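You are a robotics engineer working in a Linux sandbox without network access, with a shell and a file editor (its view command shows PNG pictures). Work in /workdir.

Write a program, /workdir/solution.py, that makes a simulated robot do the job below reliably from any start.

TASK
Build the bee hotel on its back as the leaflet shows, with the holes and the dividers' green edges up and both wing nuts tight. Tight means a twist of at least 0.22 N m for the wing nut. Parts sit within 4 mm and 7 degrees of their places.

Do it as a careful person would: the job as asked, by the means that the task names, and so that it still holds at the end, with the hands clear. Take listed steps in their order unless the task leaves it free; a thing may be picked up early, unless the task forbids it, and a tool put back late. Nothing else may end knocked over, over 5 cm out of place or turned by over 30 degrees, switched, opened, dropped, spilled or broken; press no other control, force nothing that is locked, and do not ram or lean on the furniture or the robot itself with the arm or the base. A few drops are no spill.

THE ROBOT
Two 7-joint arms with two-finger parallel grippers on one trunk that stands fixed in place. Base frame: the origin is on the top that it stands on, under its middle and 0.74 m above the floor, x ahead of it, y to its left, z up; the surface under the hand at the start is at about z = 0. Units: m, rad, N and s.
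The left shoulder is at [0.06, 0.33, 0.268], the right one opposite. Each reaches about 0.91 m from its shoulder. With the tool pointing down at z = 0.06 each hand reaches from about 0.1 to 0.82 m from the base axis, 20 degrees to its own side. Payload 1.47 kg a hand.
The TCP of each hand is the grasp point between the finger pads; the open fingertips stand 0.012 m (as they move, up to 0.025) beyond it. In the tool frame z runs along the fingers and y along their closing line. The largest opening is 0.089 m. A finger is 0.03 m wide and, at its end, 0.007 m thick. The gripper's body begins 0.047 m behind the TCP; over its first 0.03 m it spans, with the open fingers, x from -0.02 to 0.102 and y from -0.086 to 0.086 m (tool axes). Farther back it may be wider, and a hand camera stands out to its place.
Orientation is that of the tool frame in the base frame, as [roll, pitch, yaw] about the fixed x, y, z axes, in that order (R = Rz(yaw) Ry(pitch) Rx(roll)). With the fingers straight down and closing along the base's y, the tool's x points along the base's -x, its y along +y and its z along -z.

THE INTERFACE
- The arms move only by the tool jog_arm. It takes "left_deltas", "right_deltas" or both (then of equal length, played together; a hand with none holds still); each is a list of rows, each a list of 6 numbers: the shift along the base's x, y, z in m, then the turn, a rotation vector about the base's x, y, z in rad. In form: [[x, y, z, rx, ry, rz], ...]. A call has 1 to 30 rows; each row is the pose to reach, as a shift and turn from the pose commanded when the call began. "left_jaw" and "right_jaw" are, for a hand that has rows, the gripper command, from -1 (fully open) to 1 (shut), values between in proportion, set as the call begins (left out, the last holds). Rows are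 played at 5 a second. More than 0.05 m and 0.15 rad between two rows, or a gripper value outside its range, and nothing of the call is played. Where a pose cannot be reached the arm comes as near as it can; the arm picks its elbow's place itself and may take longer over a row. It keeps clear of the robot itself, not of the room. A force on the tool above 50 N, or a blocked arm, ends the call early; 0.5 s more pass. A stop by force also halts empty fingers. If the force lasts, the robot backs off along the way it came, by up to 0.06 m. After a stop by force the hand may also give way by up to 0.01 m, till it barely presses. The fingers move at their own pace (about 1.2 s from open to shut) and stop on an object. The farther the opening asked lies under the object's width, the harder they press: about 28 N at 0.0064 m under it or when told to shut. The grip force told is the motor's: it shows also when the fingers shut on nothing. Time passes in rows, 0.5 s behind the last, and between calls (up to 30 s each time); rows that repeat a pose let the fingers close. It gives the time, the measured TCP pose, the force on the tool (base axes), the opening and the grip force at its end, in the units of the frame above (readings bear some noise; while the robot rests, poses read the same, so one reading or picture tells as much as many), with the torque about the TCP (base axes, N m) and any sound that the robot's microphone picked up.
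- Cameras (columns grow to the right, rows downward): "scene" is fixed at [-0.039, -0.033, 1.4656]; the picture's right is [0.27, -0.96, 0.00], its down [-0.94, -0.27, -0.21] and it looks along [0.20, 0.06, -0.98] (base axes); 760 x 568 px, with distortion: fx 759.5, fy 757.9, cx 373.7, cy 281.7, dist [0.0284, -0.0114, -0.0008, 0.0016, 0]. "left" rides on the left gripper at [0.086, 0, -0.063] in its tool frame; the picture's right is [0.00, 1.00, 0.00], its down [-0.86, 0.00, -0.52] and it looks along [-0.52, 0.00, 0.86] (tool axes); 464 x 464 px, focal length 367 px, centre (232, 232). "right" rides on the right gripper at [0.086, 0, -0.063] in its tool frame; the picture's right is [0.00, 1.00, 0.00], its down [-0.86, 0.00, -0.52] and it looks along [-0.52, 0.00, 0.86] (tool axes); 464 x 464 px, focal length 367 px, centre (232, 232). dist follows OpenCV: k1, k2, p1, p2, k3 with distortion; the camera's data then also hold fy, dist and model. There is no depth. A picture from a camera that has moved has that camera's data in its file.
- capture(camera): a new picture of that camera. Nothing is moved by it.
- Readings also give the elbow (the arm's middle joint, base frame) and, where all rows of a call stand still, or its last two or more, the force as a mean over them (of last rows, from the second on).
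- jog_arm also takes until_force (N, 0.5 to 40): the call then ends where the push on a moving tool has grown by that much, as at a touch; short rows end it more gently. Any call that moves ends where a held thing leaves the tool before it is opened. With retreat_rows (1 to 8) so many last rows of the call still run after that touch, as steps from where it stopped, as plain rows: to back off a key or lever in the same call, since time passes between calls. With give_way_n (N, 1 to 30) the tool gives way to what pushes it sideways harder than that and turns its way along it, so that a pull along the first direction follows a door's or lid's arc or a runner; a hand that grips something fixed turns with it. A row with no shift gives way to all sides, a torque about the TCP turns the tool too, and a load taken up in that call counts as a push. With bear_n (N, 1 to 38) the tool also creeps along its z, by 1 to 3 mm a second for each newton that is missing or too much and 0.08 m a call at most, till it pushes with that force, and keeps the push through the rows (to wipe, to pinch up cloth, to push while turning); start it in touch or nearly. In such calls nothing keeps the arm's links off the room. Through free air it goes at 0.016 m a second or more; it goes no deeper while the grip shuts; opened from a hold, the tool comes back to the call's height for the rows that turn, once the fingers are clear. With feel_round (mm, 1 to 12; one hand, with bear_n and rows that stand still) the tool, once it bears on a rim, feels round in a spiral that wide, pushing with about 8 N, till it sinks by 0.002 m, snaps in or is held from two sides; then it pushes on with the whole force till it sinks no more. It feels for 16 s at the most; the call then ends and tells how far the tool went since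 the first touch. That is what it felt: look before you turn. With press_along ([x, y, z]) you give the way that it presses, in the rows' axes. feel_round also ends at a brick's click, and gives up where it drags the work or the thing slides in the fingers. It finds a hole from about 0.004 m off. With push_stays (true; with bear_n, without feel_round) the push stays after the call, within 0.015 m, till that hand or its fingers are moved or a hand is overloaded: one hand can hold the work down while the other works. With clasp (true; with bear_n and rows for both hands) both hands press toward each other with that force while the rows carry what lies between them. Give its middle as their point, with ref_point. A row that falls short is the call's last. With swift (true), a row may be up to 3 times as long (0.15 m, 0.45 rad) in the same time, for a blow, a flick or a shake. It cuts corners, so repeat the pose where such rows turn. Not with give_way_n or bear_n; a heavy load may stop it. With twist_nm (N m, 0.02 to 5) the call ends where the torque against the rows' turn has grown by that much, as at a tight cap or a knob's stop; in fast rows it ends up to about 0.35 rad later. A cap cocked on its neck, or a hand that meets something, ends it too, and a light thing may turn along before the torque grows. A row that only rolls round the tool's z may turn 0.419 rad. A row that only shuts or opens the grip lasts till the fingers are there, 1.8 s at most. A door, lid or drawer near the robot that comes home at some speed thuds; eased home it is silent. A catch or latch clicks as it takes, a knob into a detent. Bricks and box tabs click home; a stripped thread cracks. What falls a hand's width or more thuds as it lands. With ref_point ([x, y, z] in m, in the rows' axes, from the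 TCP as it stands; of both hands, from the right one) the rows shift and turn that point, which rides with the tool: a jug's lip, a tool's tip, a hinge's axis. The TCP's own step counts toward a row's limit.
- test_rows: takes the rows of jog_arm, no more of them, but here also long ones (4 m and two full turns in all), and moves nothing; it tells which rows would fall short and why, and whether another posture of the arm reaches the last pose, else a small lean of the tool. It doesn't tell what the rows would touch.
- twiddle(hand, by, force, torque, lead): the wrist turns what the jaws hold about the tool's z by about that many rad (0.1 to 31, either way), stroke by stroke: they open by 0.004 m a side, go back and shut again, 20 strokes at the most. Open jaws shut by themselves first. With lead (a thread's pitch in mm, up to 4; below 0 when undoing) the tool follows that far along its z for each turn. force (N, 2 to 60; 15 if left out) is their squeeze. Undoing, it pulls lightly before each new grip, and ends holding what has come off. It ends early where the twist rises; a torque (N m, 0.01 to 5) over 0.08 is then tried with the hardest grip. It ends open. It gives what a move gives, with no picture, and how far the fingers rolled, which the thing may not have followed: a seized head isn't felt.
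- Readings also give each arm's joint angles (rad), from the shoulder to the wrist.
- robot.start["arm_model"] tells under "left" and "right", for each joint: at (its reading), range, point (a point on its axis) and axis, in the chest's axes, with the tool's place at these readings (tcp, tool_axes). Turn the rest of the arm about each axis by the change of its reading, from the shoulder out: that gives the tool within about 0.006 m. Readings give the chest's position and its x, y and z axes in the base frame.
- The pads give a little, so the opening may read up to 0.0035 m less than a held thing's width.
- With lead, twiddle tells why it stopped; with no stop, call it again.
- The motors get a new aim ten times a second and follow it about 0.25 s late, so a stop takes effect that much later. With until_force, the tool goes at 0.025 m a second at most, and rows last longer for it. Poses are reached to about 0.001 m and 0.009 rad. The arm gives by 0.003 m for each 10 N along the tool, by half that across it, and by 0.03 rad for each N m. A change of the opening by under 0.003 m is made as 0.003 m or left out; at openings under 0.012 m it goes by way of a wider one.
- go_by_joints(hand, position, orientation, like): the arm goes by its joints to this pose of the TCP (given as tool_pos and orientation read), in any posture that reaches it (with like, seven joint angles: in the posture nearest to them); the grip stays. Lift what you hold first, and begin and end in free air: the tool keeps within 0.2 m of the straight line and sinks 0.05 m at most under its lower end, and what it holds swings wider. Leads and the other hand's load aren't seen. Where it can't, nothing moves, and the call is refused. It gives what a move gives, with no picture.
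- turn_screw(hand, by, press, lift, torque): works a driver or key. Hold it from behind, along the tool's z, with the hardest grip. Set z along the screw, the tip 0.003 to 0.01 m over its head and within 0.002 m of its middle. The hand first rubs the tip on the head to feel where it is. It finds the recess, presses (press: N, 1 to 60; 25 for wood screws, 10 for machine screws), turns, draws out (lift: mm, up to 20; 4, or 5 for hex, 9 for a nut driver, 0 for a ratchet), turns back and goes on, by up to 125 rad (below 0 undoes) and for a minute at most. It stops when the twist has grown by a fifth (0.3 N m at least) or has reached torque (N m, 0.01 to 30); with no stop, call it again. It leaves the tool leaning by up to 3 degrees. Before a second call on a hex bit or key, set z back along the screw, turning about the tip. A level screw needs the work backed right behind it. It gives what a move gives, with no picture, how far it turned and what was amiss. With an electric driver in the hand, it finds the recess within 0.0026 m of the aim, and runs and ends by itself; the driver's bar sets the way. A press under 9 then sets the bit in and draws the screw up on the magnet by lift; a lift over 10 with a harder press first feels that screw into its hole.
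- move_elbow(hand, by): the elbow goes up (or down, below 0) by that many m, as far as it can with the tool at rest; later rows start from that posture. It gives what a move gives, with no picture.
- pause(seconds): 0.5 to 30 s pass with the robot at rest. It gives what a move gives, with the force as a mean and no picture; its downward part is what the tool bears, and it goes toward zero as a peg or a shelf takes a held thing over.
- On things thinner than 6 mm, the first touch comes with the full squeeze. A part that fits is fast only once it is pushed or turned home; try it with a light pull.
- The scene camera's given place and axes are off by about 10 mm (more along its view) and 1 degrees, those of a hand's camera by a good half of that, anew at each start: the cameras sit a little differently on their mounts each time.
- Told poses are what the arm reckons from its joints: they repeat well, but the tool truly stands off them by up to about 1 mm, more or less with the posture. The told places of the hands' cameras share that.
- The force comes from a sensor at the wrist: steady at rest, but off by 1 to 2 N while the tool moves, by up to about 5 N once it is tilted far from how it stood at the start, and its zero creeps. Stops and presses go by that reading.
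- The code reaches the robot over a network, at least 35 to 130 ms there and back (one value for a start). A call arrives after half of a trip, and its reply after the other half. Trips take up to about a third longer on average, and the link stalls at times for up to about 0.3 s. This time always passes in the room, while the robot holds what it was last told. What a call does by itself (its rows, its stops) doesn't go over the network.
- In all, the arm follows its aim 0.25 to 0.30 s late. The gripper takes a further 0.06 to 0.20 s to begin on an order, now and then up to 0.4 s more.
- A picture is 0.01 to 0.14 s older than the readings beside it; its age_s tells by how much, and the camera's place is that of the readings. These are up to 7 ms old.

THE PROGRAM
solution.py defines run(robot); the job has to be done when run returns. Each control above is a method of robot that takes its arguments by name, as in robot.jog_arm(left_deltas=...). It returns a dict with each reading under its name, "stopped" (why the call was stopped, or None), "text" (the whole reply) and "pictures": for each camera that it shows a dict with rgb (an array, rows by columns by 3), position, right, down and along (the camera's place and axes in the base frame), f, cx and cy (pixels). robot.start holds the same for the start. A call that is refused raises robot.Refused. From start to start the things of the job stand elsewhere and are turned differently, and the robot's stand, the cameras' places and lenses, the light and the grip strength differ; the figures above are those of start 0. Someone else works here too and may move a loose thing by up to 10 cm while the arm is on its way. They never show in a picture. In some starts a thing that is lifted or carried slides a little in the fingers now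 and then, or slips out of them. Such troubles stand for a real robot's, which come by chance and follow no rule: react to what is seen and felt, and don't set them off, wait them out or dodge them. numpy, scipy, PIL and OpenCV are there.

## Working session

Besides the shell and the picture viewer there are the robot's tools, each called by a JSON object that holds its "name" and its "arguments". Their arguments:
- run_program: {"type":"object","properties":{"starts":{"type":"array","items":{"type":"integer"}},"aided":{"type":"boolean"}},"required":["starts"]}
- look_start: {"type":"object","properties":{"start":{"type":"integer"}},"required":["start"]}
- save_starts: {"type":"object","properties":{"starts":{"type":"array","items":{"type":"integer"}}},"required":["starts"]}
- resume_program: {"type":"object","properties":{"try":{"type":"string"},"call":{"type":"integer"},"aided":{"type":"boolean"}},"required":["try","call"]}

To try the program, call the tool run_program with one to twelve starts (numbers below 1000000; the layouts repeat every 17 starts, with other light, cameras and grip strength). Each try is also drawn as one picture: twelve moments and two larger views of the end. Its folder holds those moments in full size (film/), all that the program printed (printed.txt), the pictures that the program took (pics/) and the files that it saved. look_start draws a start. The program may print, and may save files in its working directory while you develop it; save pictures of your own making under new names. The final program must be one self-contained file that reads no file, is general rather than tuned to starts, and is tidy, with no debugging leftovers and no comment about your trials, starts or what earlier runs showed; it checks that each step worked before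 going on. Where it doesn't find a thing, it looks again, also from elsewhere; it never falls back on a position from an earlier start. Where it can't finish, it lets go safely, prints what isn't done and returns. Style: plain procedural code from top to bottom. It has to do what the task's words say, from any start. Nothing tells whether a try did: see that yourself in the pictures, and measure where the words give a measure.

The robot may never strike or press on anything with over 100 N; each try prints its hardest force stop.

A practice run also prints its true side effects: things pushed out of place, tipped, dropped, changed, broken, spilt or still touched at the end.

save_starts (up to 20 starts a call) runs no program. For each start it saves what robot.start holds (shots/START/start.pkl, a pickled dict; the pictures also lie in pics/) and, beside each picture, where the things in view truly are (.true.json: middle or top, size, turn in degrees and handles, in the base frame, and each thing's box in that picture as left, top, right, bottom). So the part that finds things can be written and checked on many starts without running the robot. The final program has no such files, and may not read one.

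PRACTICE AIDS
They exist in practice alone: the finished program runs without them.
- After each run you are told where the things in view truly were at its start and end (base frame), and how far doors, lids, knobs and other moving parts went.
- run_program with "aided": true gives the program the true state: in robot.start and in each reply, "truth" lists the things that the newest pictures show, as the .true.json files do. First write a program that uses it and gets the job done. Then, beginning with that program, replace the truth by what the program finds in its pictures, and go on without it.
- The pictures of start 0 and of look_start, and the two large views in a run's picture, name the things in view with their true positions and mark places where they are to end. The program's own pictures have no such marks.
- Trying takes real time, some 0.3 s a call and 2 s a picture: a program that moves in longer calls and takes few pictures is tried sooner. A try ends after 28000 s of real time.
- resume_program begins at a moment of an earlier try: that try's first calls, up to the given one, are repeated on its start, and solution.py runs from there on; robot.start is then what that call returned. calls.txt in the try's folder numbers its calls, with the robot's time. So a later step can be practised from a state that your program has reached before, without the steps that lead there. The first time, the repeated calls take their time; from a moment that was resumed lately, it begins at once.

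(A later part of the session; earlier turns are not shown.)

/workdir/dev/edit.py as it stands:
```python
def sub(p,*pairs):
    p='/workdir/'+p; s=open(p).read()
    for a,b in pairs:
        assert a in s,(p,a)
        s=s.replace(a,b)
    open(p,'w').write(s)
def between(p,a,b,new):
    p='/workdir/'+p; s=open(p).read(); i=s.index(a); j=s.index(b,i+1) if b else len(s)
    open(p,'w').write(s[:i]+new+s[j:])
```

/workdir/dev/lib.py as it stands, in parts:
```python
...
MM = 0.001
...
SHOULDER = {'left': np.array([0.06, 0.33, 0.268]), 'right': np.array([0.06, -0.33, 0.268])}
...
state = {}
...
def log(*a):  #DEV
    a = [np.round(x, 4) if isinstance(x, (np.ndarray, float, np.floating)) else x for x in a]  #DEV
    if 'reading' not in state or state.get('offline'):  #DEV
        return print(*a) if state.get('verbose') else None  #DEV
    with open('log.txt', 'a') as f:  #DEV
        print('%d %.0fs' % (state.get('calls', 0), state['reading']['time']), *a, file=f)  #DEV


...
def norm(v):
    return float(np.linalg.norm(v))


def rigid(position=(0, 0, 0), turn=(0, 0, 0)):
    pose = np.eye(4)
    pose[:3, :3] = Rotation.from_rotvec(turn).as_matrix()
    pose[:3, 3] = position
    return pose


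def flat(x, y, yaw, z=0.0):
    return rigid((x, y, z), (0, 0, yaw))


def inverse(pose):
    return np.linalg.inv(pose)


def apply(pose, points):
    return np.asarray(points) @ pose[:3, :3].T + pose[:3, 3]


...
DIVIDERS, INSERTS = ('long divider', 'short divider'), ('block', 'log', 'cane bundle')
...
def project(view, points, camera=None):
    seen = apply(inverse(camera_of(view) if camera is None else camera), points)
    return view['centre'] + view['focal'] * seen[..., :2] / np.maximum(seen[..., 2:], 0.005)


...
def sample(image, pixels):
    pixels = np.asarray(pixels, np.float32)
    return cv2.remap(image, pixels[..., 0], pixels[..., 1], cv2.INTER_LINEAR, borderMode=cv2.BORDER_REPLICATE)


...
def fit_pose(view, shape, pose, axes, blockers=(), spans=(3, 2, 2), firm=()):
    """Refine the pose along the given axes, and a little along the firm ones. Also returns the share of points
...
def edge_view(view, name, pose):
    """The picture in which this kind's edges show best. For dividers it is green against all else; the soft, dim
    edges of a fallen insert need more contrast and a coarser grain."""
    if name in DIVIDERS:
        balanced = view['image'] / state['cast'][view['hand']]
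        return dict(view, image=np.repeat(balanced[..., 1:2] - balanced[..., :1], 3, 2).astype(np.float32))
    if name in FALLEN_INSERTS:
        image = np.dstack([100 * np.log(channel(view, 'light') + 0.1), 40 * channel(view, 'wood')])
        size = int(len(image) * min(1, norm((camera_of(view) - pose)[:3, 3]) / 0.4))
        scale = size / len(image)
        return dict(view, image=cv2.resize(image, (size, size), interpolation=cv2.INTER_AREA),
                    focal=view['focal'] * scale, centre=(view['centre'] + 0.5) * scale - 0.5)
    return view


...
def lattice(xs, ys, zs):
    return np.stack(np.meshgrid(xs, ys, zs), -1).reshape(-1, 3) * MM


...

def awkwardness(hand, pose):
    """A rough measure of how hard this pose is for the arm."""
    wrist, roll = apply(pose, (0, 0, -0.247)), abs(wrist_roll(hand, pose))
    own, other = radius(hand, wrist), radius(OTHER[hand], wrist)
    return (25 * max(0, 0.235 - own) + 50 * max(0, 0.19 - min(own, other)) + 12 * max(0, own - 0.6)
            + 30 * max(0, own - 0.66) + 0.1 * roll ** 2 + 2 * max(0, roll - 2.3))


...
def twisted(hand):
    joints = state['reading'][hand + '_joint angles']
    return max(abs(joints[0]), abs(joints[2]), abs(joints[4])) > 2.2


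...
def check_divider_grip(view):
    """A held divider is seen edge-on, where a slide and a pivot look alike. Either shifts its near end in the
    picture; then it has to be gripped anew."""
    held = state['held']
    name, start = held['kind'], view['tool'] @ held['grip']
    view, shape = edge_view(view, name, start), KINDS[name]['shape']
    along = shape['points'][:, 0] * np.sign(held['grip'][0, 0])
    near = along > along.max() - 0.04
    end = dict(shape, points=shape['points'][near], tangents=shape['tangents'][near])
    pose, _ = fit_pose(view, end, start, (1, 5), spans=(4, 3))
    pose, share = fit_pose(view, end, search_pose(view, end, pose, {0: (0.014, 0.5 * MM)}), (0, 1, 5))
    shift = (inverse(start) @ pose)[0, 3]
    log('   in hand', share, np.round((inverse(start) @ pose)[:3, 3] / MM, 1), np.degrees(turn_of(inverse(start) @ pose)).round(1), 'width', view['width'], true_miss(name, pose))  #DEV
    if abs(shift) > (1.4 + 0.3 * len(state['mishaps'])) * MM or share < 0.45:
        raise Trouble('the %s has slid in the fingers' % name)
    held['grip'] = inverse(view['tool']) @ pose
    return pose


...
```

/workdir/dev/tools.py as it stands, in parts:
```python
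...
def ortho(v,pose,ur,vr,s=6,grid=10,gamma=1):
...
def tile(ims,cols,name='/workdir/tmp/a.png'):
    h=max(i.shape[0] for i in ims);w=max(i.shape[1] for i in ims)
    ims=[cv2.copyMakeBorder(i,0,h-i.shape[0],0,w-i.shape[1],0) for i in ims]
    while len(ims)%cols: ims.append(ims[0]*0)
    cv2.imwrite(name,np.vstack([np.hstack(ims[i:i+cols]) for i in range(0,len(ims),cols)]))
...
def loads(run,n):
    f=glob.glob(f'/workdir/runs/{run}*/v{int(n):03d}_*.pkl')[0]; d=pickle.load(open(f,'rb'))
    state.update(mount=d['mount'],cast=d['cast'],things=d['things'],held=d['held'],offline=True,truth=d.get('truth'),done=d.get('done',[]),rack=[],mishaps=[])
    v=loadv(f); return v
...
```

View /workdir/tmp/a.png

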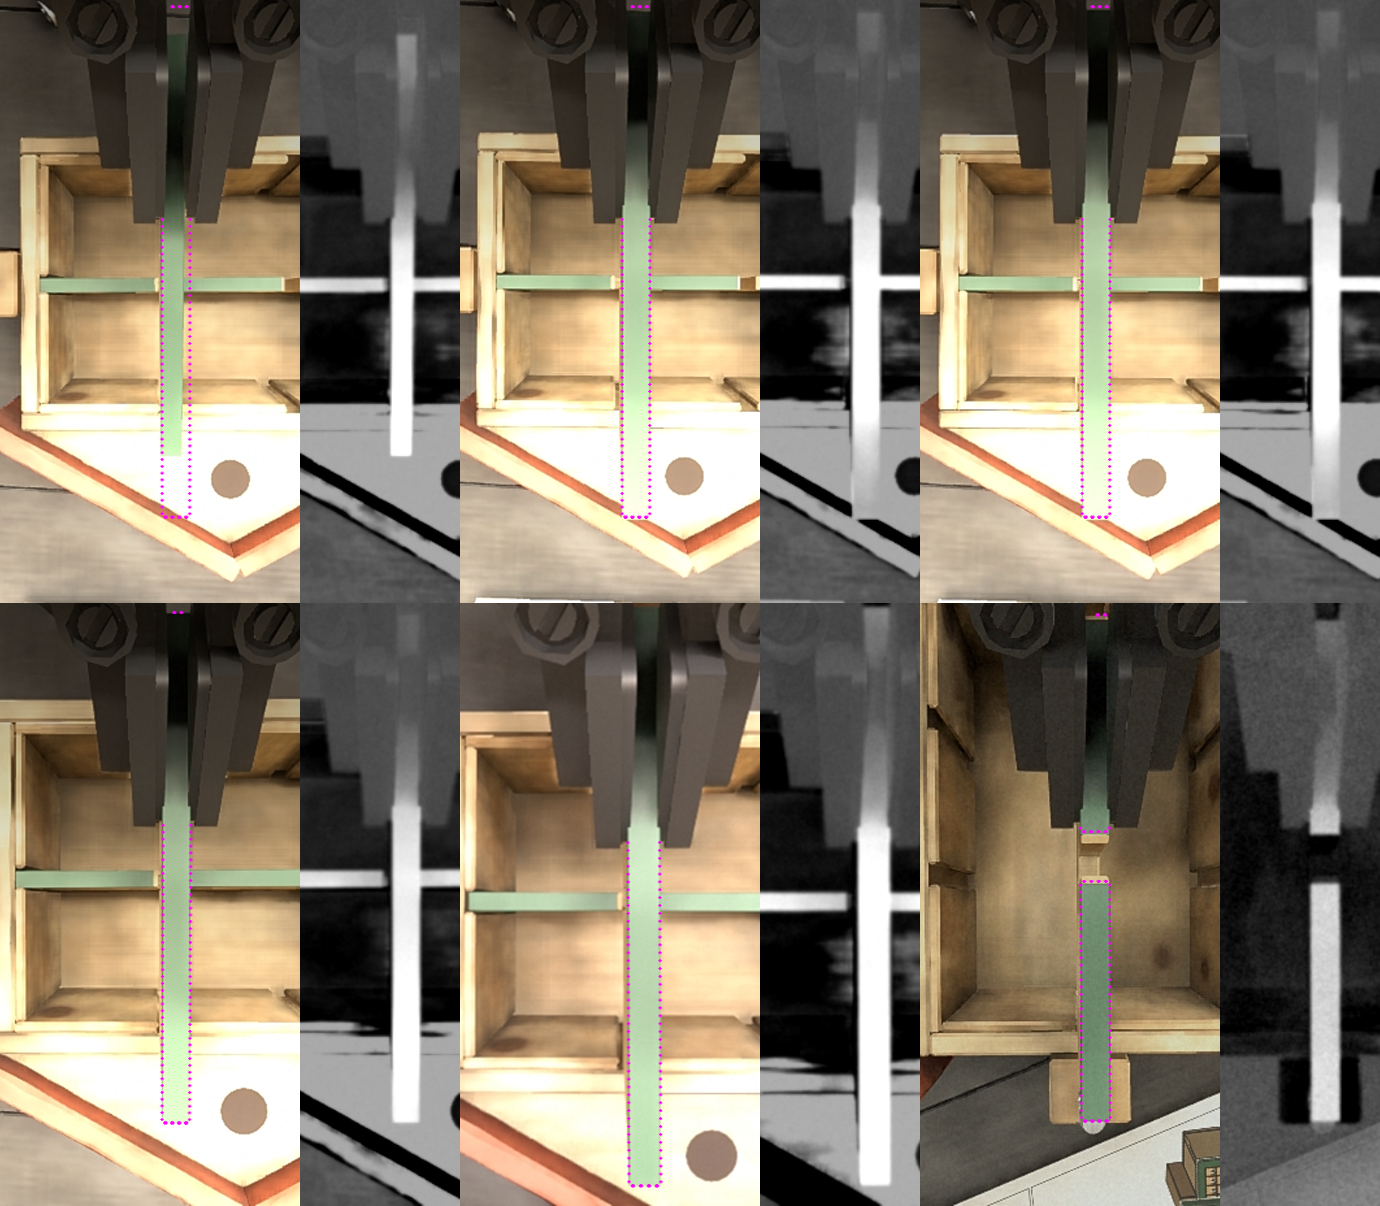

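```bash
cd /workdir && grep -H "TROUBLE" runs/03[0137]_*/log.txt | sed 's/runs\///; s/\/log.txt:/ /' | awk '{r=$1; $1="";$2="";$3=""; print r, $0}' | sort | uniq -c | awk '{printf "%s | ", $0; if (NR%2==0) print ""}' | sed 's/  */ /g; s/TROUBLE the//g'; echo; cat dev/slips.py | head -30
```

```text
 1 030_start0  long divider has slid in the fingers | 1 030_start0  short divider does not go into its place | 
 1 030_start0  short divider has slid in the fingers | 1 030_start12  short divider does not go into its place | 
 1 030_start7  long divider has slid in the fingers | 1 030_start7  short divider has slid in the fingers | 
 1 031_start19  standing nut has slipped out of the fingers | 1 031_start21  block has slipped out of the fingers | 
 1 031_start21  block is not between the fingers | 1 031_start21  block is not where it was | 
 1 031_start23  cane bundle has slipped out of the fingers | 1 031_start23  standing nut has slipped out of the fingers | 
 1 031_start25  short divider has slid in the fingers | 1 031_start30  grip on the nut on its right wing is not as it should be | 
 1 031_start30  lying nut does not stand as it did | 1 031_start30  lying nut has slipped out of the fingers | 
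 1 031_start30  nut on its right wing is not where it was | 1 031_start30  standing nut does not stand as it did | 
 1 031_start31 TROUBLE no standing nut is to be seen | 1 031_start31  cane bundle has slipped out of the fingers | 
 2 031_start31  case is not where it was | 1 031_start31  fingers met something on their way to the cane bundle | 
 1 031_start31  grip on the nut on both wings is not as it should be | 1 031_start31  grip on the nut on its left wing is not as it should be | 
 1 031_start31  guard has slipped out of the fingers | 3 031_start31  hand cannot tip the nut on both wings up | 
 2 031_start31  log has slipped out of the fingers | 1 031_start31  long divider has slid in the fingers | 
 1 031_start31  nut on both wings does not stand as it did | 1 031_start31  nut on its left wing does not stand as it did | 
 1 031_start31  short divider has slid in the fingers | 1 031_start31  standing nut does not stand as it did | 
 1 031_start33  lying nut is not between the fingers | 1 031_start33  lying nut is not where it was | 
 1 031_start8  cane bundle has slipped out of the fingers | 1 031_start8  lying nut has slipped out of the fingers | 
 1 033_start31  block has slipped out of the fingers | 1 033_start31  short divider has slid in the fingers | 
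 1 033_start36  block does not go into its place | 1 033_start37  block does not go into its place | 
 1 033_start37  block has slipped out of the fingers | 1 033_start37  block is not between the fingers | 
 1 033_start37  block is not where it was | 1 033_start37  short divider has slid in the fingers | 
 1 033_start39  hand has no room to turn the wing nut | 1 033_start41  log does not go into its place | 
 1 033_start41  log is not where it was | 1 033_start42  grip on the nut on its left wing is not as it should be | 
 6 033_start42  lying nut cannot be reached | 1 033_start42  lying nut is not between the fingers | 
 1 033_start42  lying nut is not where it was | 1 033_start42  nut on its left wing does not stand as it did | 
 1 033_start44  block is stuck above its place | 1 033_start45  log is not between the fingers | 
 1 033_start45  log is not where it was | 1 033_start45  long divider has slipped out of the fingers | 
 1 037_start37  cane bundle has slipped out of the fingers | 1 037_start37  log has slipped out of the fingers | 
 1 037_start37  lying log has slipped out of the fingers | 1 037_start37  lying nut has slipped out of the fingers | 
 1 037_start37  upturned nut does not stand as it did | 1 037_start41  block has slipped out of the fingers | 
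 1 037_start41  block is not between the fingers | 1 037_start41  block is not where it was | 
 1 037_start41  grip on the nut on its right wing is not as it should be | 1 037_start41  lying nut does not stand as it did | 
 1 037_start41  lying nut has slipped out of the fingers | 1 037_start41  nut on its right wing does not stand as it did | 
 1 037_start44  block is not between the fingers | 1 037_start44  block is not where it was | 
 1 037_start48  grip on the nut on its right wing is not as it should be | 1 037_start48  lying nut is not between the fingers | 
 1 037_start48  nut on its right wing does not stand as it did | 1 037_start50  standing nut is not between the fingers | 
 1 037_start50  standing nut is not where it was | 3 037_start51  long divider has slid in the fingers | 
 6 037_start51  short divider has slid in the fingers | 1 037_start52  log is not between the fingers | 
 1 037_start52  log is not where it was | 4 037_start52  place of the short divider cannot be reached | 
 2 037_start52  short divider has slid in the fingers | 3 037_start53  grip on the nut on its left wing is not as it should be | 
 1 037_start53  grip on the nut on its right wing is not as it should be | 1 037_start53  lying nut does not stand as it did | 
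 2 037_start53  lying nut has slipped out of the fingers | 2 037_start53  nut on both wings has slipped out of the fingers | 
 1 037_start53  nut on its left wing does not stand as it did | 1 037_start53  nut on its right wing does not stand as it did | 
 1 037_start53  standing nut is not between the fingers | 1 037_start53  standing nut is not where it was | 
 1 037_start53  upturned nut has slipped out of the fingers | 1 037_start54 TROUBLE no short divider is to be seen | 
 1 037_start54  short divider has slid in the fingers | 1 037_start54  short divider has slipped out of the fingers | 
 1 037_start55 TROUBLE no long divider is to be seen | 1 037_start55  long divider has slipped out of the fingers | 

import sys,re,glob
import numpy as np
for r in sorted(sum([glob.glob(f'/workdir/runs/{a}*') for a in sys.argv[1:]],[])):
    try: L=open(r+'/log.txt').read().splitlines()
    except: continue
    out=[];first=False;n=0
    for l in L:
        w=l.split()
        if len(w)>2 and w[2]=='pick':
            name=re.search(r'pick (.*?) (left|right) cost',l)[1]; lean=w[-1]; first=True; n+=1
        m=re.search(r'in hand (\S+) \[(.*?)\] \[(.*?)\]',l)
        if m and first:
            first=False; d=np.array(m[2].split(),float)
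            if np.linalg.norm(d)>2.3: out.append(f'{name[:7]}/{float(lean):.2f}:{np.linalg.norm(d):.0f}{"?" if d[2]<0 else ""}')
        if 'slipped out' in l and first: first=False; out.append(f'{name[:7]}/{float(lean):.2f}:OUT')
    if out: print(r.split('/')[-1],n,' '.join(out))
```

```bash
cd /workdir && for f in runs/03[137]_*/log.txt; do grep -v "seen\|checkpoint\|test:\|no route\|NOTE" $f | grep -B1 "slipped out" | grep -v "^--" | cut -c1-75 | paste - - | sed "s|^|$(echo $f | cut -d/ -f2) |; s/TROUBLE the//; s/has slipped.*//; s/  */ /g"; done; sed -n '/stock/,$p' runs/037_start52/log.txt | grep -v "seen\|checkpoint\|stock" | cut -c1-210 | awk '/cannot be reached/{c++} c<2' | tail -n 40
```

```text
031_start19 315 507s stop: stopped in row 7 (left hand): the held thing left the too	315 507s standing nut 
031_start21 179 273s stop: stopped in row 7 (right hand): the held thing left the to	179 273s block 
031_start23 226 340s width 0.0472 force [-0.2 -0.3 0.4]	227 342s cane bundle 
031_start23 455 699s stop: stopped in row 6 (right hand): the held thing left the to	455 699s standing nut 
031_start30 319 488s stop: stopped in row 7 (left hand): the held thing left the too	319 488s lying nut 
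031_start31 238 389s stop: stopped in row 7 (right hand): the held thing left the to	238 389s log 
031_start31 298 489s stop: stopped in row 6 (right hand): the held thing left the to	298 489s log 
031_start31 369 589s stop: stopped in row 7 (right hand): the held thing left the to	369 589s cane bundle 
031_start31 434 693s stop: stopped in row 4 (left hand): the held thing left the too	434 693s guard 
031_start8 264 403s stop: stopped in row 7 (right hand): the held thing left the to	264 403s cane bundle 
031_start8 477 714s stop: stopped in row 12 (right hand): the held thing left the t	477 714s lying nut 
033_start31 164 270s stop: stopped in row 6 (right hand): the held thing left the to	164 270s block 
033_start37 289 446s stop: stopped in row 7 (right hand): the held thing left the to	289 446s block 
033_start45 75 135s stop: stopped in row 7 (right hand): the held thing left the too	75 135s long divider 
037_start37 214 348s stop: stopped in row 7 (right hand): the held thing left the to	214 348s log 
037_start37 233 375s stop: stopped in row 10 (right hand): the held thing left the t	233 375s lying log 
037_start37 293 471s stop: stopped in row 6 (right hand): the held thing left the to	293 471s cane bundle 
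037_start37 549 871s stop: stopped in row 1 (right hand): the held thing left the to	549 871s lying nut 
037_start41 162 254s stop: stopped in row 4 (right hand): the held thing left the to	162 254s block 
037_start41 360 560s tilted [0.019, 0.571, -0.784, 2.162, 1.297, 1.737, -2.745] [0.2	360 560s lying nut 
037_start53 299 446s stop: stopped in row 17 (left hand): the held thing left the to	299 446s lying nut 
037_start53 367 528s stop: stopped in row 7 (left hand): the held thing left the too	367 528s nut on both wings 
037_start53 390 568s tilted [1.155, -0.62, -1.482, 2.36, -0.127, 0.834, -1.464] [0.0	390 568s nut on both wings 
037_start53 531 795s stop: stopped in row 7 (right hand): the held thing left the to	531 795s lying nut 
037_start53 552 830s stop: stopped in row 25 (right hand): the held thing left the t	552 830s upturned nut 
037_start54 126 209s stop: stopped in row 9 (left hand): the held thing left the too	126 209s short divider 
037_start55 82 137s down: short by 58.6885 force [-0.6 -0.4 -0.1]	82 137s long divider 
131 210s    stop: stopped in row 30 (left hand): the force on the tool changed by as much as was asked; the commanded pose now l
131 210s    down: short by -0.0109 force [ 0.3  0.3 -0.1]
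135 214s    case 0.8602 [-0.1358  0.0907] -0.0065 TRUE [-0.5 -0.3  0.5] yaw -0.1 tilt 0
135 214s    sits short divider 0.9869 [ 0.4426 -0.208 ] -0.2956 TRUE [ 0.2 -0.4  0. ] yaw 0.2 tilt 0
140 228s pick short divider right cost 0.4123 at [0.2295 0.3003] lean 0.55
144 231s    near 0.032 0.9995 [ 0.0422 -0.1245] -0.0005 TRUE [-0.3  0.5  0. ] yaw -0.2 tilt 0
146 234s    near 0 0.8547 [-0.2113 -0.029 ] 0.0003 TRUE [-0.4  0.7  0. ] yaw -0.2 tilt 0
148 237s    width 0.0059 force [ 0.5 -0.3  0.2]
151 244s put short divider cost 0.2217 [0.028 0.   ] 0 0
152 244s    in hand 0.9853 [-1.4  0.1  0. ] [-0.  0.  0.] width 0.0059 TRUE [ 0.1  0.5 -2. ] yaw -0.3 tilt 3
152 244s TROUBLE the short divider has slid in the fingers
155 254s    stop: stopped in row 28 (right hand): the force on the tool changed by as much as was asked; the commanded pose now 
155 254s    NOTE set down [ 0.54 -0.28] [ 0.9118 -0.6738  4.4962] [0.8 0.1 1. ]
163 264s pick short divider right cost 0.0 at [ 0.54 -0.28] lean 0.55
167 267s    near 0.032 0.8538 [-0.6164 -0.6281] -0.0011 TRUE [ 1.4 -0.5  0. ] yaw -0.6 tilt 0
169 270s    near 0 0.7517 [ 0.1867 -0.2054] -0.0006 TRUE [ 1.2 -0.3  0. ] yaw -0.5 tilt 0
171 273s    width 0.0059 force [0.3 0.2 0. ]
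173 275s    test: [ 0.2834 -0.0077  0.0812] (row 10: the arm would meet the robot's body; short by 0.037 m and 0.035 rad; another posture of the arm reaches the last pose)
174 275s    test: [ 0.3522 -0.021   0.0812] (row 21: joint 5, 6 at its end (1 is at the shoulder); short by 0.003 m and 0.035 rad; another posture of the arm reaches the last
175 277s    NOTE straighten right True [1.682, 0.276, -1.866, 2.442, -2.065, -0.431, 1.995]
178 280s    refused go_by_joints it found no way there; nothing moved
179 280s    test: [ 0.2834 -0.0077  0.0812] (row 6: the arm would meet the robot's body; short by 0.025 m and 0.017 rad; another posture of the arm reaches the last pose)
179 280s    NOTE straighten right True [2.04, 0.864, -2.571, 2.473, -2.26, -1.119, 2.155]
180 280s    refused go_by_joints it found no way there; nothing moved
181 280s    test: [ 0.3522 -0.021   0.0812] (row 22: joint 5, 6 at its end (1 is at the shoulder); short by 0.021 m and 0.244 rad; another posture of the arm reaches the last
181 280s TROUBLE the place of the short divider cannot be reached
184 290s    stop: stopped in row 30 (right hand): the force on the tool changed by as much as was asked; the commanded pose now 
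184 290s    NOTE set down [ 0.54 -0.28] [-0.8882  0.6262 -0.6038] [0.6 0.1 0.5]
192 299s pick short divider right cost 0.5 at [ 0.54 -0.28] lean 0.55
196 302s    near 0.032 0.8424 [0.1372 0.1107] 0.0003 TRUE [ 0.7 -0.3  0. ] yaw -0.4 tilt 0
198 306s    near 0 0.7114 [-0.1217 -0.4555] -0.0009 TRUE [0.8 0.2 0. ] yaw -0.3 tilt 0
200 308s    width 0.0059 force [0.5 0.2 0.1]
202 310s    test: [ 0.2834 -0.0077  0.0812] (row 10: the arm would meet the robot's body; short by 0.036 m and 0.035 rad; another posture of the arm reaches the last pose)
203 310s    test: [ 0.3522 -0.021   0.0812] (row 22: joint 5, 6 at its end (1 is at the shoulder); short by 0.012 m and 0.122 rad; another posture of the arm reaches the last
203 310s    NOTE straighten right True [1.674, 0.26, -1.854, 2.433, -2.086, -0.428, 2.004]
206 313s    refused go_by_joints it found no way there; nothing moved
207 313s    test: [ 0.2834 -0.0077  0.0812] (row 6: the arm would meet the robot's body; short by 0.027 m and 0.017 rad; another posture of the arm reaches the last pose)
207 313s    NOTE straighten right True [2.037, 0.853, -2.573, 2.47, -2.262, -1.121, 2.14]
208 313s    refused go_by_joints it found no way there; nothing moved
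209 313s    test: [ 0.3522 -0.021   0.0812] (row 22: joint 5, 6 at its end (1 is at the shoulder); short by 0.02 m and 0.244 rad; another posture of the arm reaches the last 
```

```bash
cd /workdir && sed -n '/stock/,$p' runs/037_start52/log.txt | grep -v "seen\|checkpoint\|stock\|near\|width 0\|stop:" | cut -c1-190 | awk '/cannot be reached/{c++} c>=3' | head -n 24; grep -h "straighten" runs/03[137]_*/log.txt | grep False | wc -l; head -c 600 runs/037_start52/calls.txt; ls runs/037_start54/v1[2-9]* runs/037_start54/v2*| xargs -n1 basename | tr '\n' ' '
```

```text
237 346s TROUBLE the place of the short divider cannot be reached
240 356s    NOTE set down [ 0.54 -0.28] [-0.2882  0.0262 -0.3038] [0.3 0.5 0.8]
248 366s pick short divider right cost 1.5 at [ 0.54 -0.28] lean 0.55
258 376s    test: [ 0.2834 -0.0077  0.0812] (row 10: the arm would meet the robot's body; short by 0.038 m and 0.035 rad; another posture of the arm reaches the last pose)
259 376s    test: [ 0.3522 -0.021   0.0812] (row 22: joint 5, 6 at its end (1 is at the shoulder); short by 0.012 m and 0.122 rad; another posture of the arm reaches the last
259 376s    NOTE straighten right True [1.644, 0.342, -1.854, 2.463, -1.958, -0.485, 1.899]
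262 379s    refused go_by_joints it found no way there; nothing moved
263 379s    test: [ 0.2834 -0.0077  0.0812] (row 6: the arm would meet the robot's body; short by 0.027 m and 0.017 rad; another posture of the arm reaches the last pose)
263 379s    NOTE straighten right True [1.979, 0.895, -2.55, 2.478, -2.224, -1.159, 2.108]
264 379s    refused go_by_joints it found no way there; nothing moved
265 379s    test: [ 0.3522 -0.021   0.0812] (row 22: joint 5, 6 at its end (1 is at the shoulder); short by 0.02 m and 0.244 rad; another posture of the arm reaches the last 
265 379s TROUBLE the place of the short divider cannot be reached
268 388s    NOTE set down [ 0.54 -0.28] [-0.5882 -0.3738 -0.2038] [0.4 0.3 1.2]
276 399s pick short divider right cost 1.5 at [ 0.54 -0.28] lean 0.0
286 409s    test: [ 0.2903 -0.0091  0.0799] (row 10: joint 6, 7 at its end (1 is at the shoulder); short by 0.011 m and 0.017 rad; another posture of the arm reaches the last
288 416s put short divider cost 0.4512 [0.028 0.   ] 0 0
289 416s    case 0.8741 [ 2.2318 -0.2335] 0.1463 TRUE [0.1 1.8 0.5] yaw -0.3 tilt 0
291 418s    case 0.7735 [-0.1748 -0.2735] 0.0461 TRUE [0.3 1.5 0.5] yaw -0.3 tilt 0
293 425s    down: short by -0.1136 force [ 0.1 -0.3  3.6]
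297 429s    case 0.815 [-0.1766  0.2151] -0.0453 TRUE [0.1 1.4 0.5] yaw -0.3 tilt 0
297 429s    sits short divider 0.9946 [0.6703 0.1259] 0.4339 TRUE [0.1 1.2 0. ] yaw 0.3 tilt 0
297 429s    NOTE straighten right False [1.407, 0.489, -0.796, 1.74, -2.752, -1.07, 0.66]
301 439s pick block right cost 0.0013 at [ 0.2942 -0.2143] lean 0.0
312 453s put block cost 0.022 [ 0.056 -0.028] 0 0
38
1 3.6 s go_by_joints
2 7.2 s go_by_joints
3 7.3 s test_rows
4 9.7 s jog_arm
5 9.8 s capture
6 9.9 s test_rows
7 11.3 s jog_arm
8 11.4 s capture
9 11.5 s test_rows
10 13.9 s jog_arm
11 14.0 s capture
12 14.0 s test_rows
13 15.5 s jog_arm
14 15.6 s capture
15 15.7 s test_rows
16 19.5 s jog_arm
17 19.6 s test_rows
18 22.0 s jog_arm
19 22.1 s capture
20 22.2 s test_rows
21 23.6 s jog_arm
22 23.7 s capture
23 23.8 s test_rows
24 26.2 s jog_arm
25 26.3 s capture
26 26.4 s test_rows
27 27.8 s jog_arm
28 27.9 s capture
29 34.2 s test_rows
30 37.4 s jog_arm
31 37.5 s capture
32 37.6 s test_rows
33 40.6v121_left.pkl v131_right.pkl v134_right.pkl v137_right.pkl v140_right.pkl v143_right.pkl v145_right.pkl v151_right.pkl v153_right.pkl v159_right.pkl v162_right.pkl v165_right.pkl v168_right.pkl v171_right.pkl v176_left.pkl v179_left.pkl v182_left.pkl v185_left.pkl v190_right.pkl v193_right.pkl v196_right.pkl v199_right.pkl v202_right.pkl v205_right.pkl v209_right.pkl v215_left.pkl v218_left.pkl v221_left.pkl v224_left.pkl v227_left.pkl v230_left.pkl v234_left.pkl 
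```

```bash
cd /workdir/dev && cat > t10.py <<'E'
from tools import *
ims=[]
for n in (131,134,137):
    v=loads('037_start54',n)
    t=[t for t in v['truth'] if 'short' in t['name'] and t['centre'][2]<0.02]; print(t)
    a=cv2.resize(np.ascontiguousarray(v['rgb'][::-1,::-1,::-1]),None,fx=1.1,fy=1.1); ims.append(a)
for n in (131,134,137):
    v=loads('037_start54',n)
    ims.append(ortho(v,flat(0.231,-0.068,np.radians(162),0.006),(-70,70),(-50,50),s=3.6))
tile(ims,3)
E
python3 t10.py
```

```text
[{'name': 'short divider', 'centre': [0.231, -0.068, 0.003], 'size': [0.112, 0.006, 0.066], 'yaw': 162.0, 'tilt': 90, 'foot_top_z': [0.0, 0.006]}]
[{'name': 'short divider', 'centre': [0.231, -0.068, 0.003], 'size': [0.112, 0.006, 0.066], 'yaw': 162.0, 'tilt': 90, 'foot_top_z': [0.0, 0.006]}]
[{'name': 'short divider', 'centre': [0.231, -0.068, 0.003], 'size': [0.112, 0.006, 0.066], 'yaw': 162.0, 'tilt': 90, 'foot_top_z': [0.0, 0.006]}]
```

View /workdir/tmp/a.png

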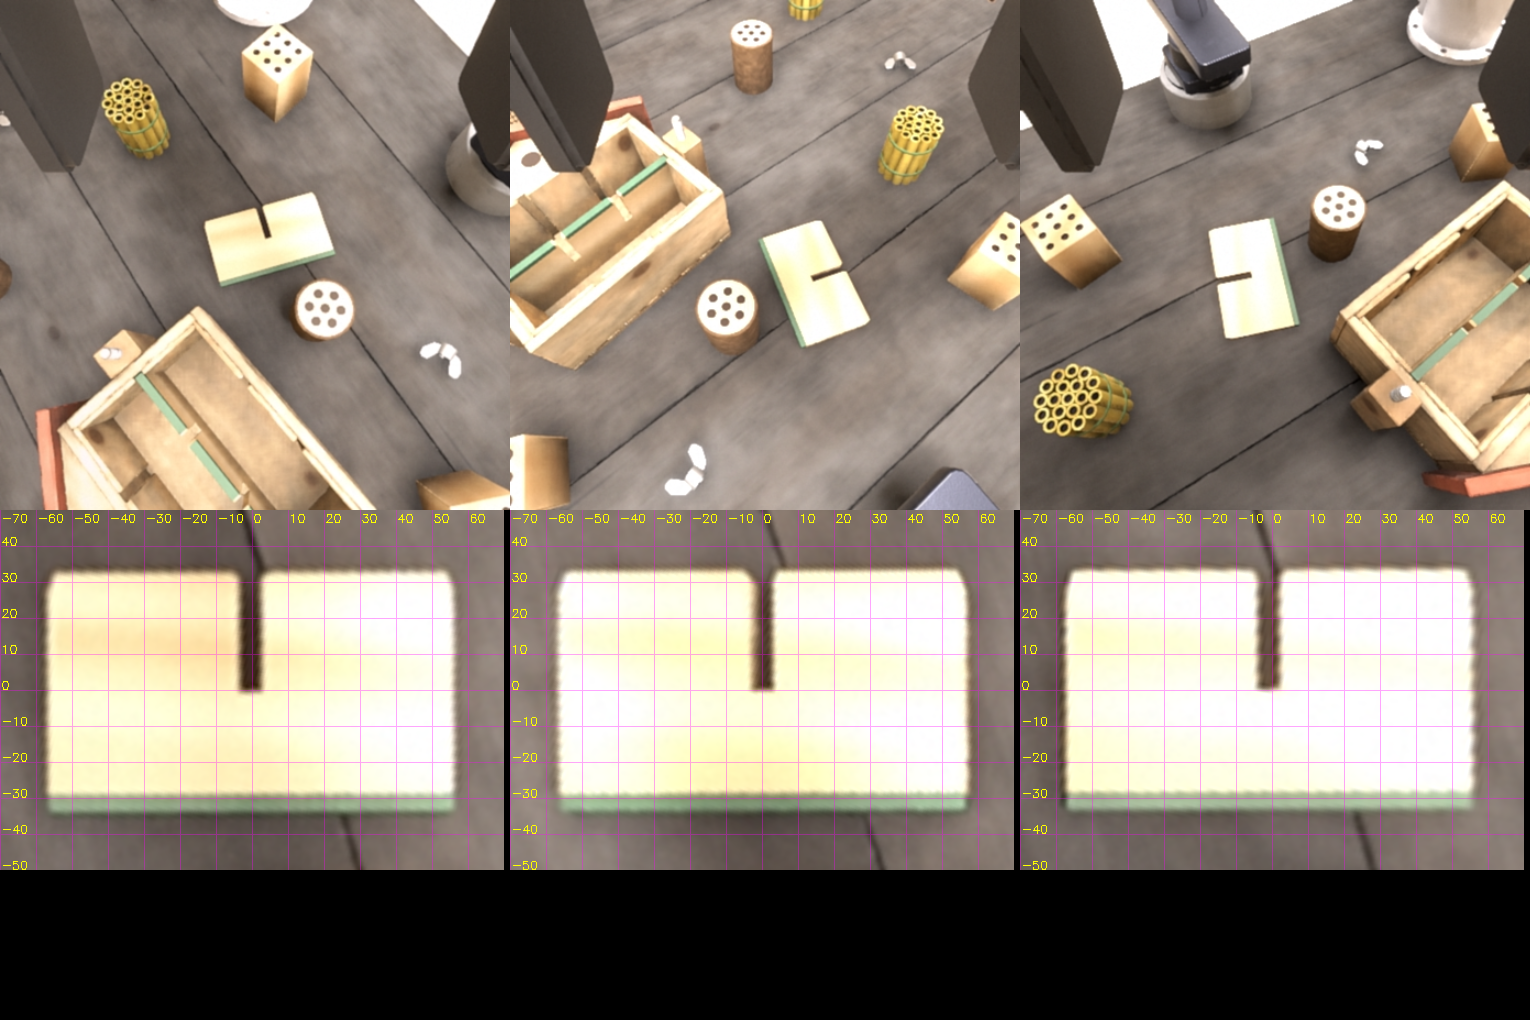

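```bash
cd /workdir/dev && cat > e.py <<'E'
from edit import *
# 1 divider check
sub('src/25_find.py',('''        balanced = view['image'] / state['cast'][view['hand']]
''','''        cast = state['cast'][view['hand']]
        balanced = np.minimum(view['image'] / cast, 255 / cast.max())
'''))
between('src/50_parts.py',"    along = shape['points'][:, 0] * np.sign","    shift = (inverse(start)",'''    side = np.sign(held['grip'][0, 0])
    along = shape['points'][:, 0] * side
    near = along > along.max() - 0.04
    end = dict(shape, points=shape['points'][near], tangents=shape['tangents'][near])
    pose, _ = fit_pose(view, end, start, (1, 5), spans=(4, 3))
    shifts = np.arange(-20, 20, 0.25)
    middle_line = apply(pose, lattice(side * (along.max() / MM + shifts), [0], [66]))
    green = np.maximum(sample(view['image'], project(view, middle_line)[None])[0, :, 0], 0)
    pose = pose @ rigid((side * shifts[3 + np.argmax(green[:-6] - green[6:])] * MM, 0, 0))
    pose, share = fit_pose(view, end, pose, (0, 1, 5))
''')
# 2 posture
sub('src/40_plan.py',('''def awkwardness(hand, pose):''','''def wrist_bend(hand, pose):
    """The angle between the fingers and the forearm, roughly. A nearly straight wrist may flip over."""
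    reach = apply(pose, (0, 0, -0.247)) - SHOULDER[hand]
    span = np.clip(norm(reach), 0.15, 0.7)
    slope = np.arctan2(reach[2], norm(reach[:2])) - np.arccos((span ** 2 + 0.42 ** 2 - 0.3 ** 2) / (2 * span * 0.42))
    return np.arccos(np.r_[reach[:2] / norm(reach[:2]) * np.cos(slope), np.sin(slope)] @ pose[:3, 2])


def awkwardness(hand, pose):'''),
('''0.1 * roll ** 2 + 2 * max(0, roll - 2.3))''','''0.1 * roll ** 2 + 2 * max(0, roll - 2.3)
            + 5 * max(0, 0.5 - wrist_bend(hand, pose)))'''),
('''    return max(abs(joints[0]), abs(joints[2]), abs(joints[4])) > 2.2''','''    return abs(joints[0]) > 2.2 or max(abs(joints[2]), abs(joints[4])) > 1.7 or joints[5] < 0'''))
E
python3 e.py && cd .. && python3 dev/build.py --lib && cd dev && cat > t11.py <<'E'
from tools import *
import lib,re
from multiprocessing import Pool
def jobs(pres):
    out=[]
    for pre in pres:
      for r in sorted(glob.glob(f'/workdir/runs/{pre}*')):
        for l in open(r+'/log.txt'):
            m=re.search(r'pick (.*?) (left|right) cost.*lean (\S+)',l)
            if m: name,lean=m[1],round(float(m[3]),2)
            m=re.search(r' in hand (\S+) \[\s*(\S+).*?(TRUE.*)?$',l)
            if m and name in DIVIDERS: out.append((r.split('/')[-1],int(l.split()[0]),name,lean,float(m[1]),float(m[2]),m[3]))
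    return out
def one(j):
    v=loads(j[0],j[1]); L=[]; lib.log=lambda *a: L.append(a)
    try: check_divider_grip(v)
    except Trouble: pass
    return j,L[0][1],L[0][2][0],L[0][-1]
if __name__=='__main__':
    R=Pool(2).map(one,jobs(['030','031','033','037']))
    print(len(R),np.mean([r[1] for r in R]),np.mean([r[0][4] for r in R]))
    for j,s,x,t in R:
        if abs(x)>1.3 or abs(j[5])>1.3 or s<0.6: print(j[:6],'new',round(s,2),x,t)
E
python3 t11.py
```

```text
289 0.9528910522848677 0.9464083044982698
('030_start0', 78, 'long divider', 0.65, 0.609, -5.5) new 0.63 -5.5 TRUE [-0.3  3.3 -6.9] yaw -0.2 tilt 6
('030_start0', 123, 'short divider', 0.69, 0.5583, -9.1) new 0.48 -9.0 TRUE [  5.3   1.9 -15.2] yaw -1.9 tilt 8
('030_start1', 76, 'long divider', 0.58, 1.0, -2.6) new 1.0 -2.6 TRUE [ 0.1  0.4 -2.4] yaw 0.1 tilt 2
('030_start1', 117, 'short divider', 0.62, 0.8046, -3.5) new 0.87 -3.5 TRUE [ 1.5 -0.7 -2.8] yaw 0.1 tilt 4
('030_start1', 154, 'short divider', 0.59, 1.0, -1.4) new 1.0 -1.4 TRUE [ 0.  -1.2 -3.1] yaw 0.4 tilt 2
('030_start12', 78, 'long divider', 0.59, 1.0, -1.6) new 1.0 -1.6 TRUE [0.  0.6 0.4] yaw -0.4 tilt 3
('030_start3', 78, 'long divider', 0.58, 0.9845, -2.3) new 1.0 -2.3 TRUE [ 0.3  0.9 -2.2] yaw -0.5 tilt 2
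('030_start3', 112, 'short divider', 0.62, 0.8005, -3.1) new 0.8 -3.1 TRUE [ 0.9  0.9 -3.7] yaw -0.7 tilt 4
('030_start3', 146, 'short divider', 0.59, 0.8335, -2.4) new 0.87 -2.4 TRUE [ 1.  -0.  -2.6] yaw -0.2 tilt 2
('030_start5', 74, 'long divider', 0.59, 0.9412, -1.9) new 0.94 -1.9 TRUE [ 0.9 -0.1  0.8] yaw -0.1 tilt 2
('030_start5', 110, 'short divider', 0.61, 0.9995, -1.7) new 1.0 -1.7 TRUE [ 0.4  0.4 -1.4] yaw -0.1 tilt 3
('030_start5', 144, 'short divider', 0.49, 0.984, 1.9) new 0.98 1.9 TRUE [ 0.9 -0.8  1.7] yaw -0.3 tilt 3
('030_start7', 76, 'long divider', 0.5, 0.8676, -3.4) new 0.87 -3.4 TRUE [ -2.1   4.3 -11.5] yaw -0.4 tilt 3
('030_start7', 121, 'short divider', 0.75, 0.5643, -11.0) new 0.56 -11.0 TRUE [  4.4   2.3 -18.6] yaw -0.3 tilt 12
('030_start7', 166, 'short divider', 0.65, 0.5849, -6.9) new 0.58 -6.9 TRUE [ -4.2  -1.8 -12.6] yaw -0.2 tilt 5
('030_start7', 168, 'short divider', 0.65, 0.5282, -0.0) new 0.53 -0.0 TRUE [ -4.6  -0.9 -13. ] yaw 1.5 tilt 6
('030_start7', 174, 'short divider', 0.65, 0.5768, 0.4) new 0.58 0.4 TRUE [ -3.6  -1.7 -12.6] yaw -0.1 tilt 5
('030_start7', 176, 'short divider', 0.65, 0.5748, -0.1) new 0.57 -0.1 TRUE [ -4.5  -2.  -12.6] yaw 0.1 tilt 5
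('030_start7', 184, 'short divider', 0.65, 0.5587, -0.1) new 0.56 -0.1 TRUE [ -4.1  -0.8 -11.9] yaw 0.8 tilt 5
('031_start25', 132, 'short divider', 0.55, 0.9559, 2.9) new 0.96 2.9 TRUE [-1.3 -0.7 -4.3] yaw 0.5 tilt 5
('031_start31', 76, 'long divider', 0.55, 1.0, -2.3) new 1.0 -2.3 TRUE [ 0.1  1.1 -3.1] yaw -0.4 tilt 1
('031_start31', 121, 'short divider', 0.55, 0.9412, -3.3) new 0.94 -3.3 TRUE [ 1.7 -0.4 -2.9] yaw -0.6 tilt 4
('033_start31', 98, 'short divider', 0.55, 0.9412, -3.2) new 0.94 -3.2 TRUE [ 1.8 -1.1 -2.8] yaw -0.6 tilt 3
('033_start37', 122, 'short divider', 0.55, 0.9375, -2.2) new 0.94 -2.2 TRUE [ 0.5 -0.2 -3.4] yaw -0.6 tilt 4
('037_start51', 78, 'long divider', 0.55, 0.6385, -13.5) new 0.63 -0.9 TRUE [-0.3  0.5  0. ] yaw 0.2 tilt 0
('037_start51', 101, 'long divider', 0.55, 0.601, -14.0) new 0.78 0.2 TRUE [-0.9  0.2  1.4] yaw -0.5 tilt 0
('037_start51', 126, 'long divider', 0.55, 0.9841, -2.2) new 0.98 -2.2 TRUE [ 0.5 -2.6 -5.8] yaw -0.5 tilt 2
('037_start51', 175, 'short divider', 0.55, 0.5588, -13.7) new 0.56 -13.7 TRUE [  5.7   0.7 -21.9] yaw 0.6 tilt 10
('037_start51', 198, 'short divider', 0.55, 0.6728, -14.0) new 0.27 17.7 TRUE [-17.3  -1.3  -0.5] yaw 0.0 tilt 0
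('037_start51', 223, 'short divider', 0.55, 0.7643, -13.0) new 0.98 -0.0 TRUE [-0.7 -0.9  0.6] yaw 0.6 tilt 0
('037_start51', 246, 'short divider', 0.55, 0.7021, -14.0) new 0.81 -0.6 TRUE [-1.3 -0.8  0.2] yaw 0.5 tilt 0
('037_start51', 269, 'short divider', 0.55, 0.7975, -1.7) new 1.0 -1.6 TRUE [ 0.2 -0.4 -2.7] yaw 0.4 tilt 3
('037_start51', 271, 'short divider', 0.55, 0.7573, -11.5) new 0.82 -0.1 TRUE [ 0.7  0.2 -2. ] yaw 0.4 tilt 3
('037_start51', 294, 'short divider', 0.55, 0.8335, 1.4) new 0.85 1.5 TRUE [-1.1 -0.4  0.7] yaw 0.3 tilt 0
('037_start51', 296, 'short divider', 0.55, 0.7647, -13.0) new 0.92 -0.2 TRUE [-0.6 -0.3  0.7] yaw 0.2 tilt 0
('037_start52', 104, 'short divider', 0.55, 1.0, -1.8) new 1.0 -1.8 TRUE [ 0.4  0.2 -2.1] yaw -0.3 tilt 3
('037_start52', 152, 'short divider', 0.55, 0.9853, -1.4) new 0.99 -1.4 TRUE [ 0.1  0.5 -2. ] yaw -0.3 tilt 3
('037_start54', 102, 'short divider', 0.55, 0.7501, -13.5) new 0.97 0.1 TRUE [-0.4 -0.5 -0.1] yaw 0.4 tilt 0
```

```bash
cd /workdir/dev && cat > t12.py <<'E'
from tools import *
v=loads('037_start51',198); h=state['held']; p=v['tool']@h['grip']; side=np.sign(h['grip'][0,0]); print(state['cast'])
for x in range(30,78,2):
    u=project(v,apply(p,[(side*x*MM,0,0.066)]))[None]
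    print(x,u.round(),sample(v['image'],u).round(),sample(edge_view(v,h['kind'],p)['image'],u)[0,0,0].round())
E
python3 t12.py
```

```text
{'right': array([1.1090578, 1.0108969, 0.8800453], dtype=float32), 'left': array([1.1205962 , 1.0133277 , 0.86548126], dtype=float32)}
30 [[[213. 155.]]] [[[213. 248. 193.]]] 38.0
32 [[[213. 148.]]] [[[223. 255. 202.]]] 29.0
34 [[[213. 141.]]] [[[228. 254. 206.]]] 25.0
36 [[[213. 135.]]] [[[234. 255. 212.]]] 19.0
38 [[[213. 128.]]] [[[237. 255. 216.]]] 16.0
40 [[[213. 121.]]] [[[240. 255. 218.]]] 14.0
42 [[[213. 114.]]] [[[243. 255. 221.]]] 11.0
44 [[[213. 107.]]] [[[245. 255. 223.]]] 9.0
46 [[[213. 100.]]] [[[247. 255. 225.]]] 7.0
48 [[[213.  93.]]] [[[248. 255. 227.]]] 6.0
50 [[[213.  86.]]] [[[250. 255. 229.]]] 4.0
52 [[[213.  79.]]] [[[251. 255. 230.]]] 4.0
54 [[[213.  72.]]] [[[253. 254. 232.]]] 1.0
56 [[[213.  65.]]] [[[253. 254. 225.]]] 2.0
58 [[[213.  59.]]] [[[249. 222. 173.]]] -9.0
60 [[[213.  52.]]] [[[255. 255. 216.]]] 0.0
62 [[[213.  45.]]] [[[255. 255. 217.]]] 0.0
64 [[[213.  38.]]] [[[224. 200. 176.]]] -5.0
66 [[[213.  31.]]] [[[220. 202. 179.]]] 2.0
68 [[[213.  24.]]] [[[217. 198. 175.]]] 0.0
70 [[[213.  17.]]] [[[212. 193. 169.]]] -1.0
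72 [[[213.  11.]]] [[[205. 190. 170.]]] 3.0
74 [[[213.   4.]]] [[[166. 154. 137.]]] 3.0
76 [[[213.  -3.]]] [[[153. 141. 122.]]] 2.0
```

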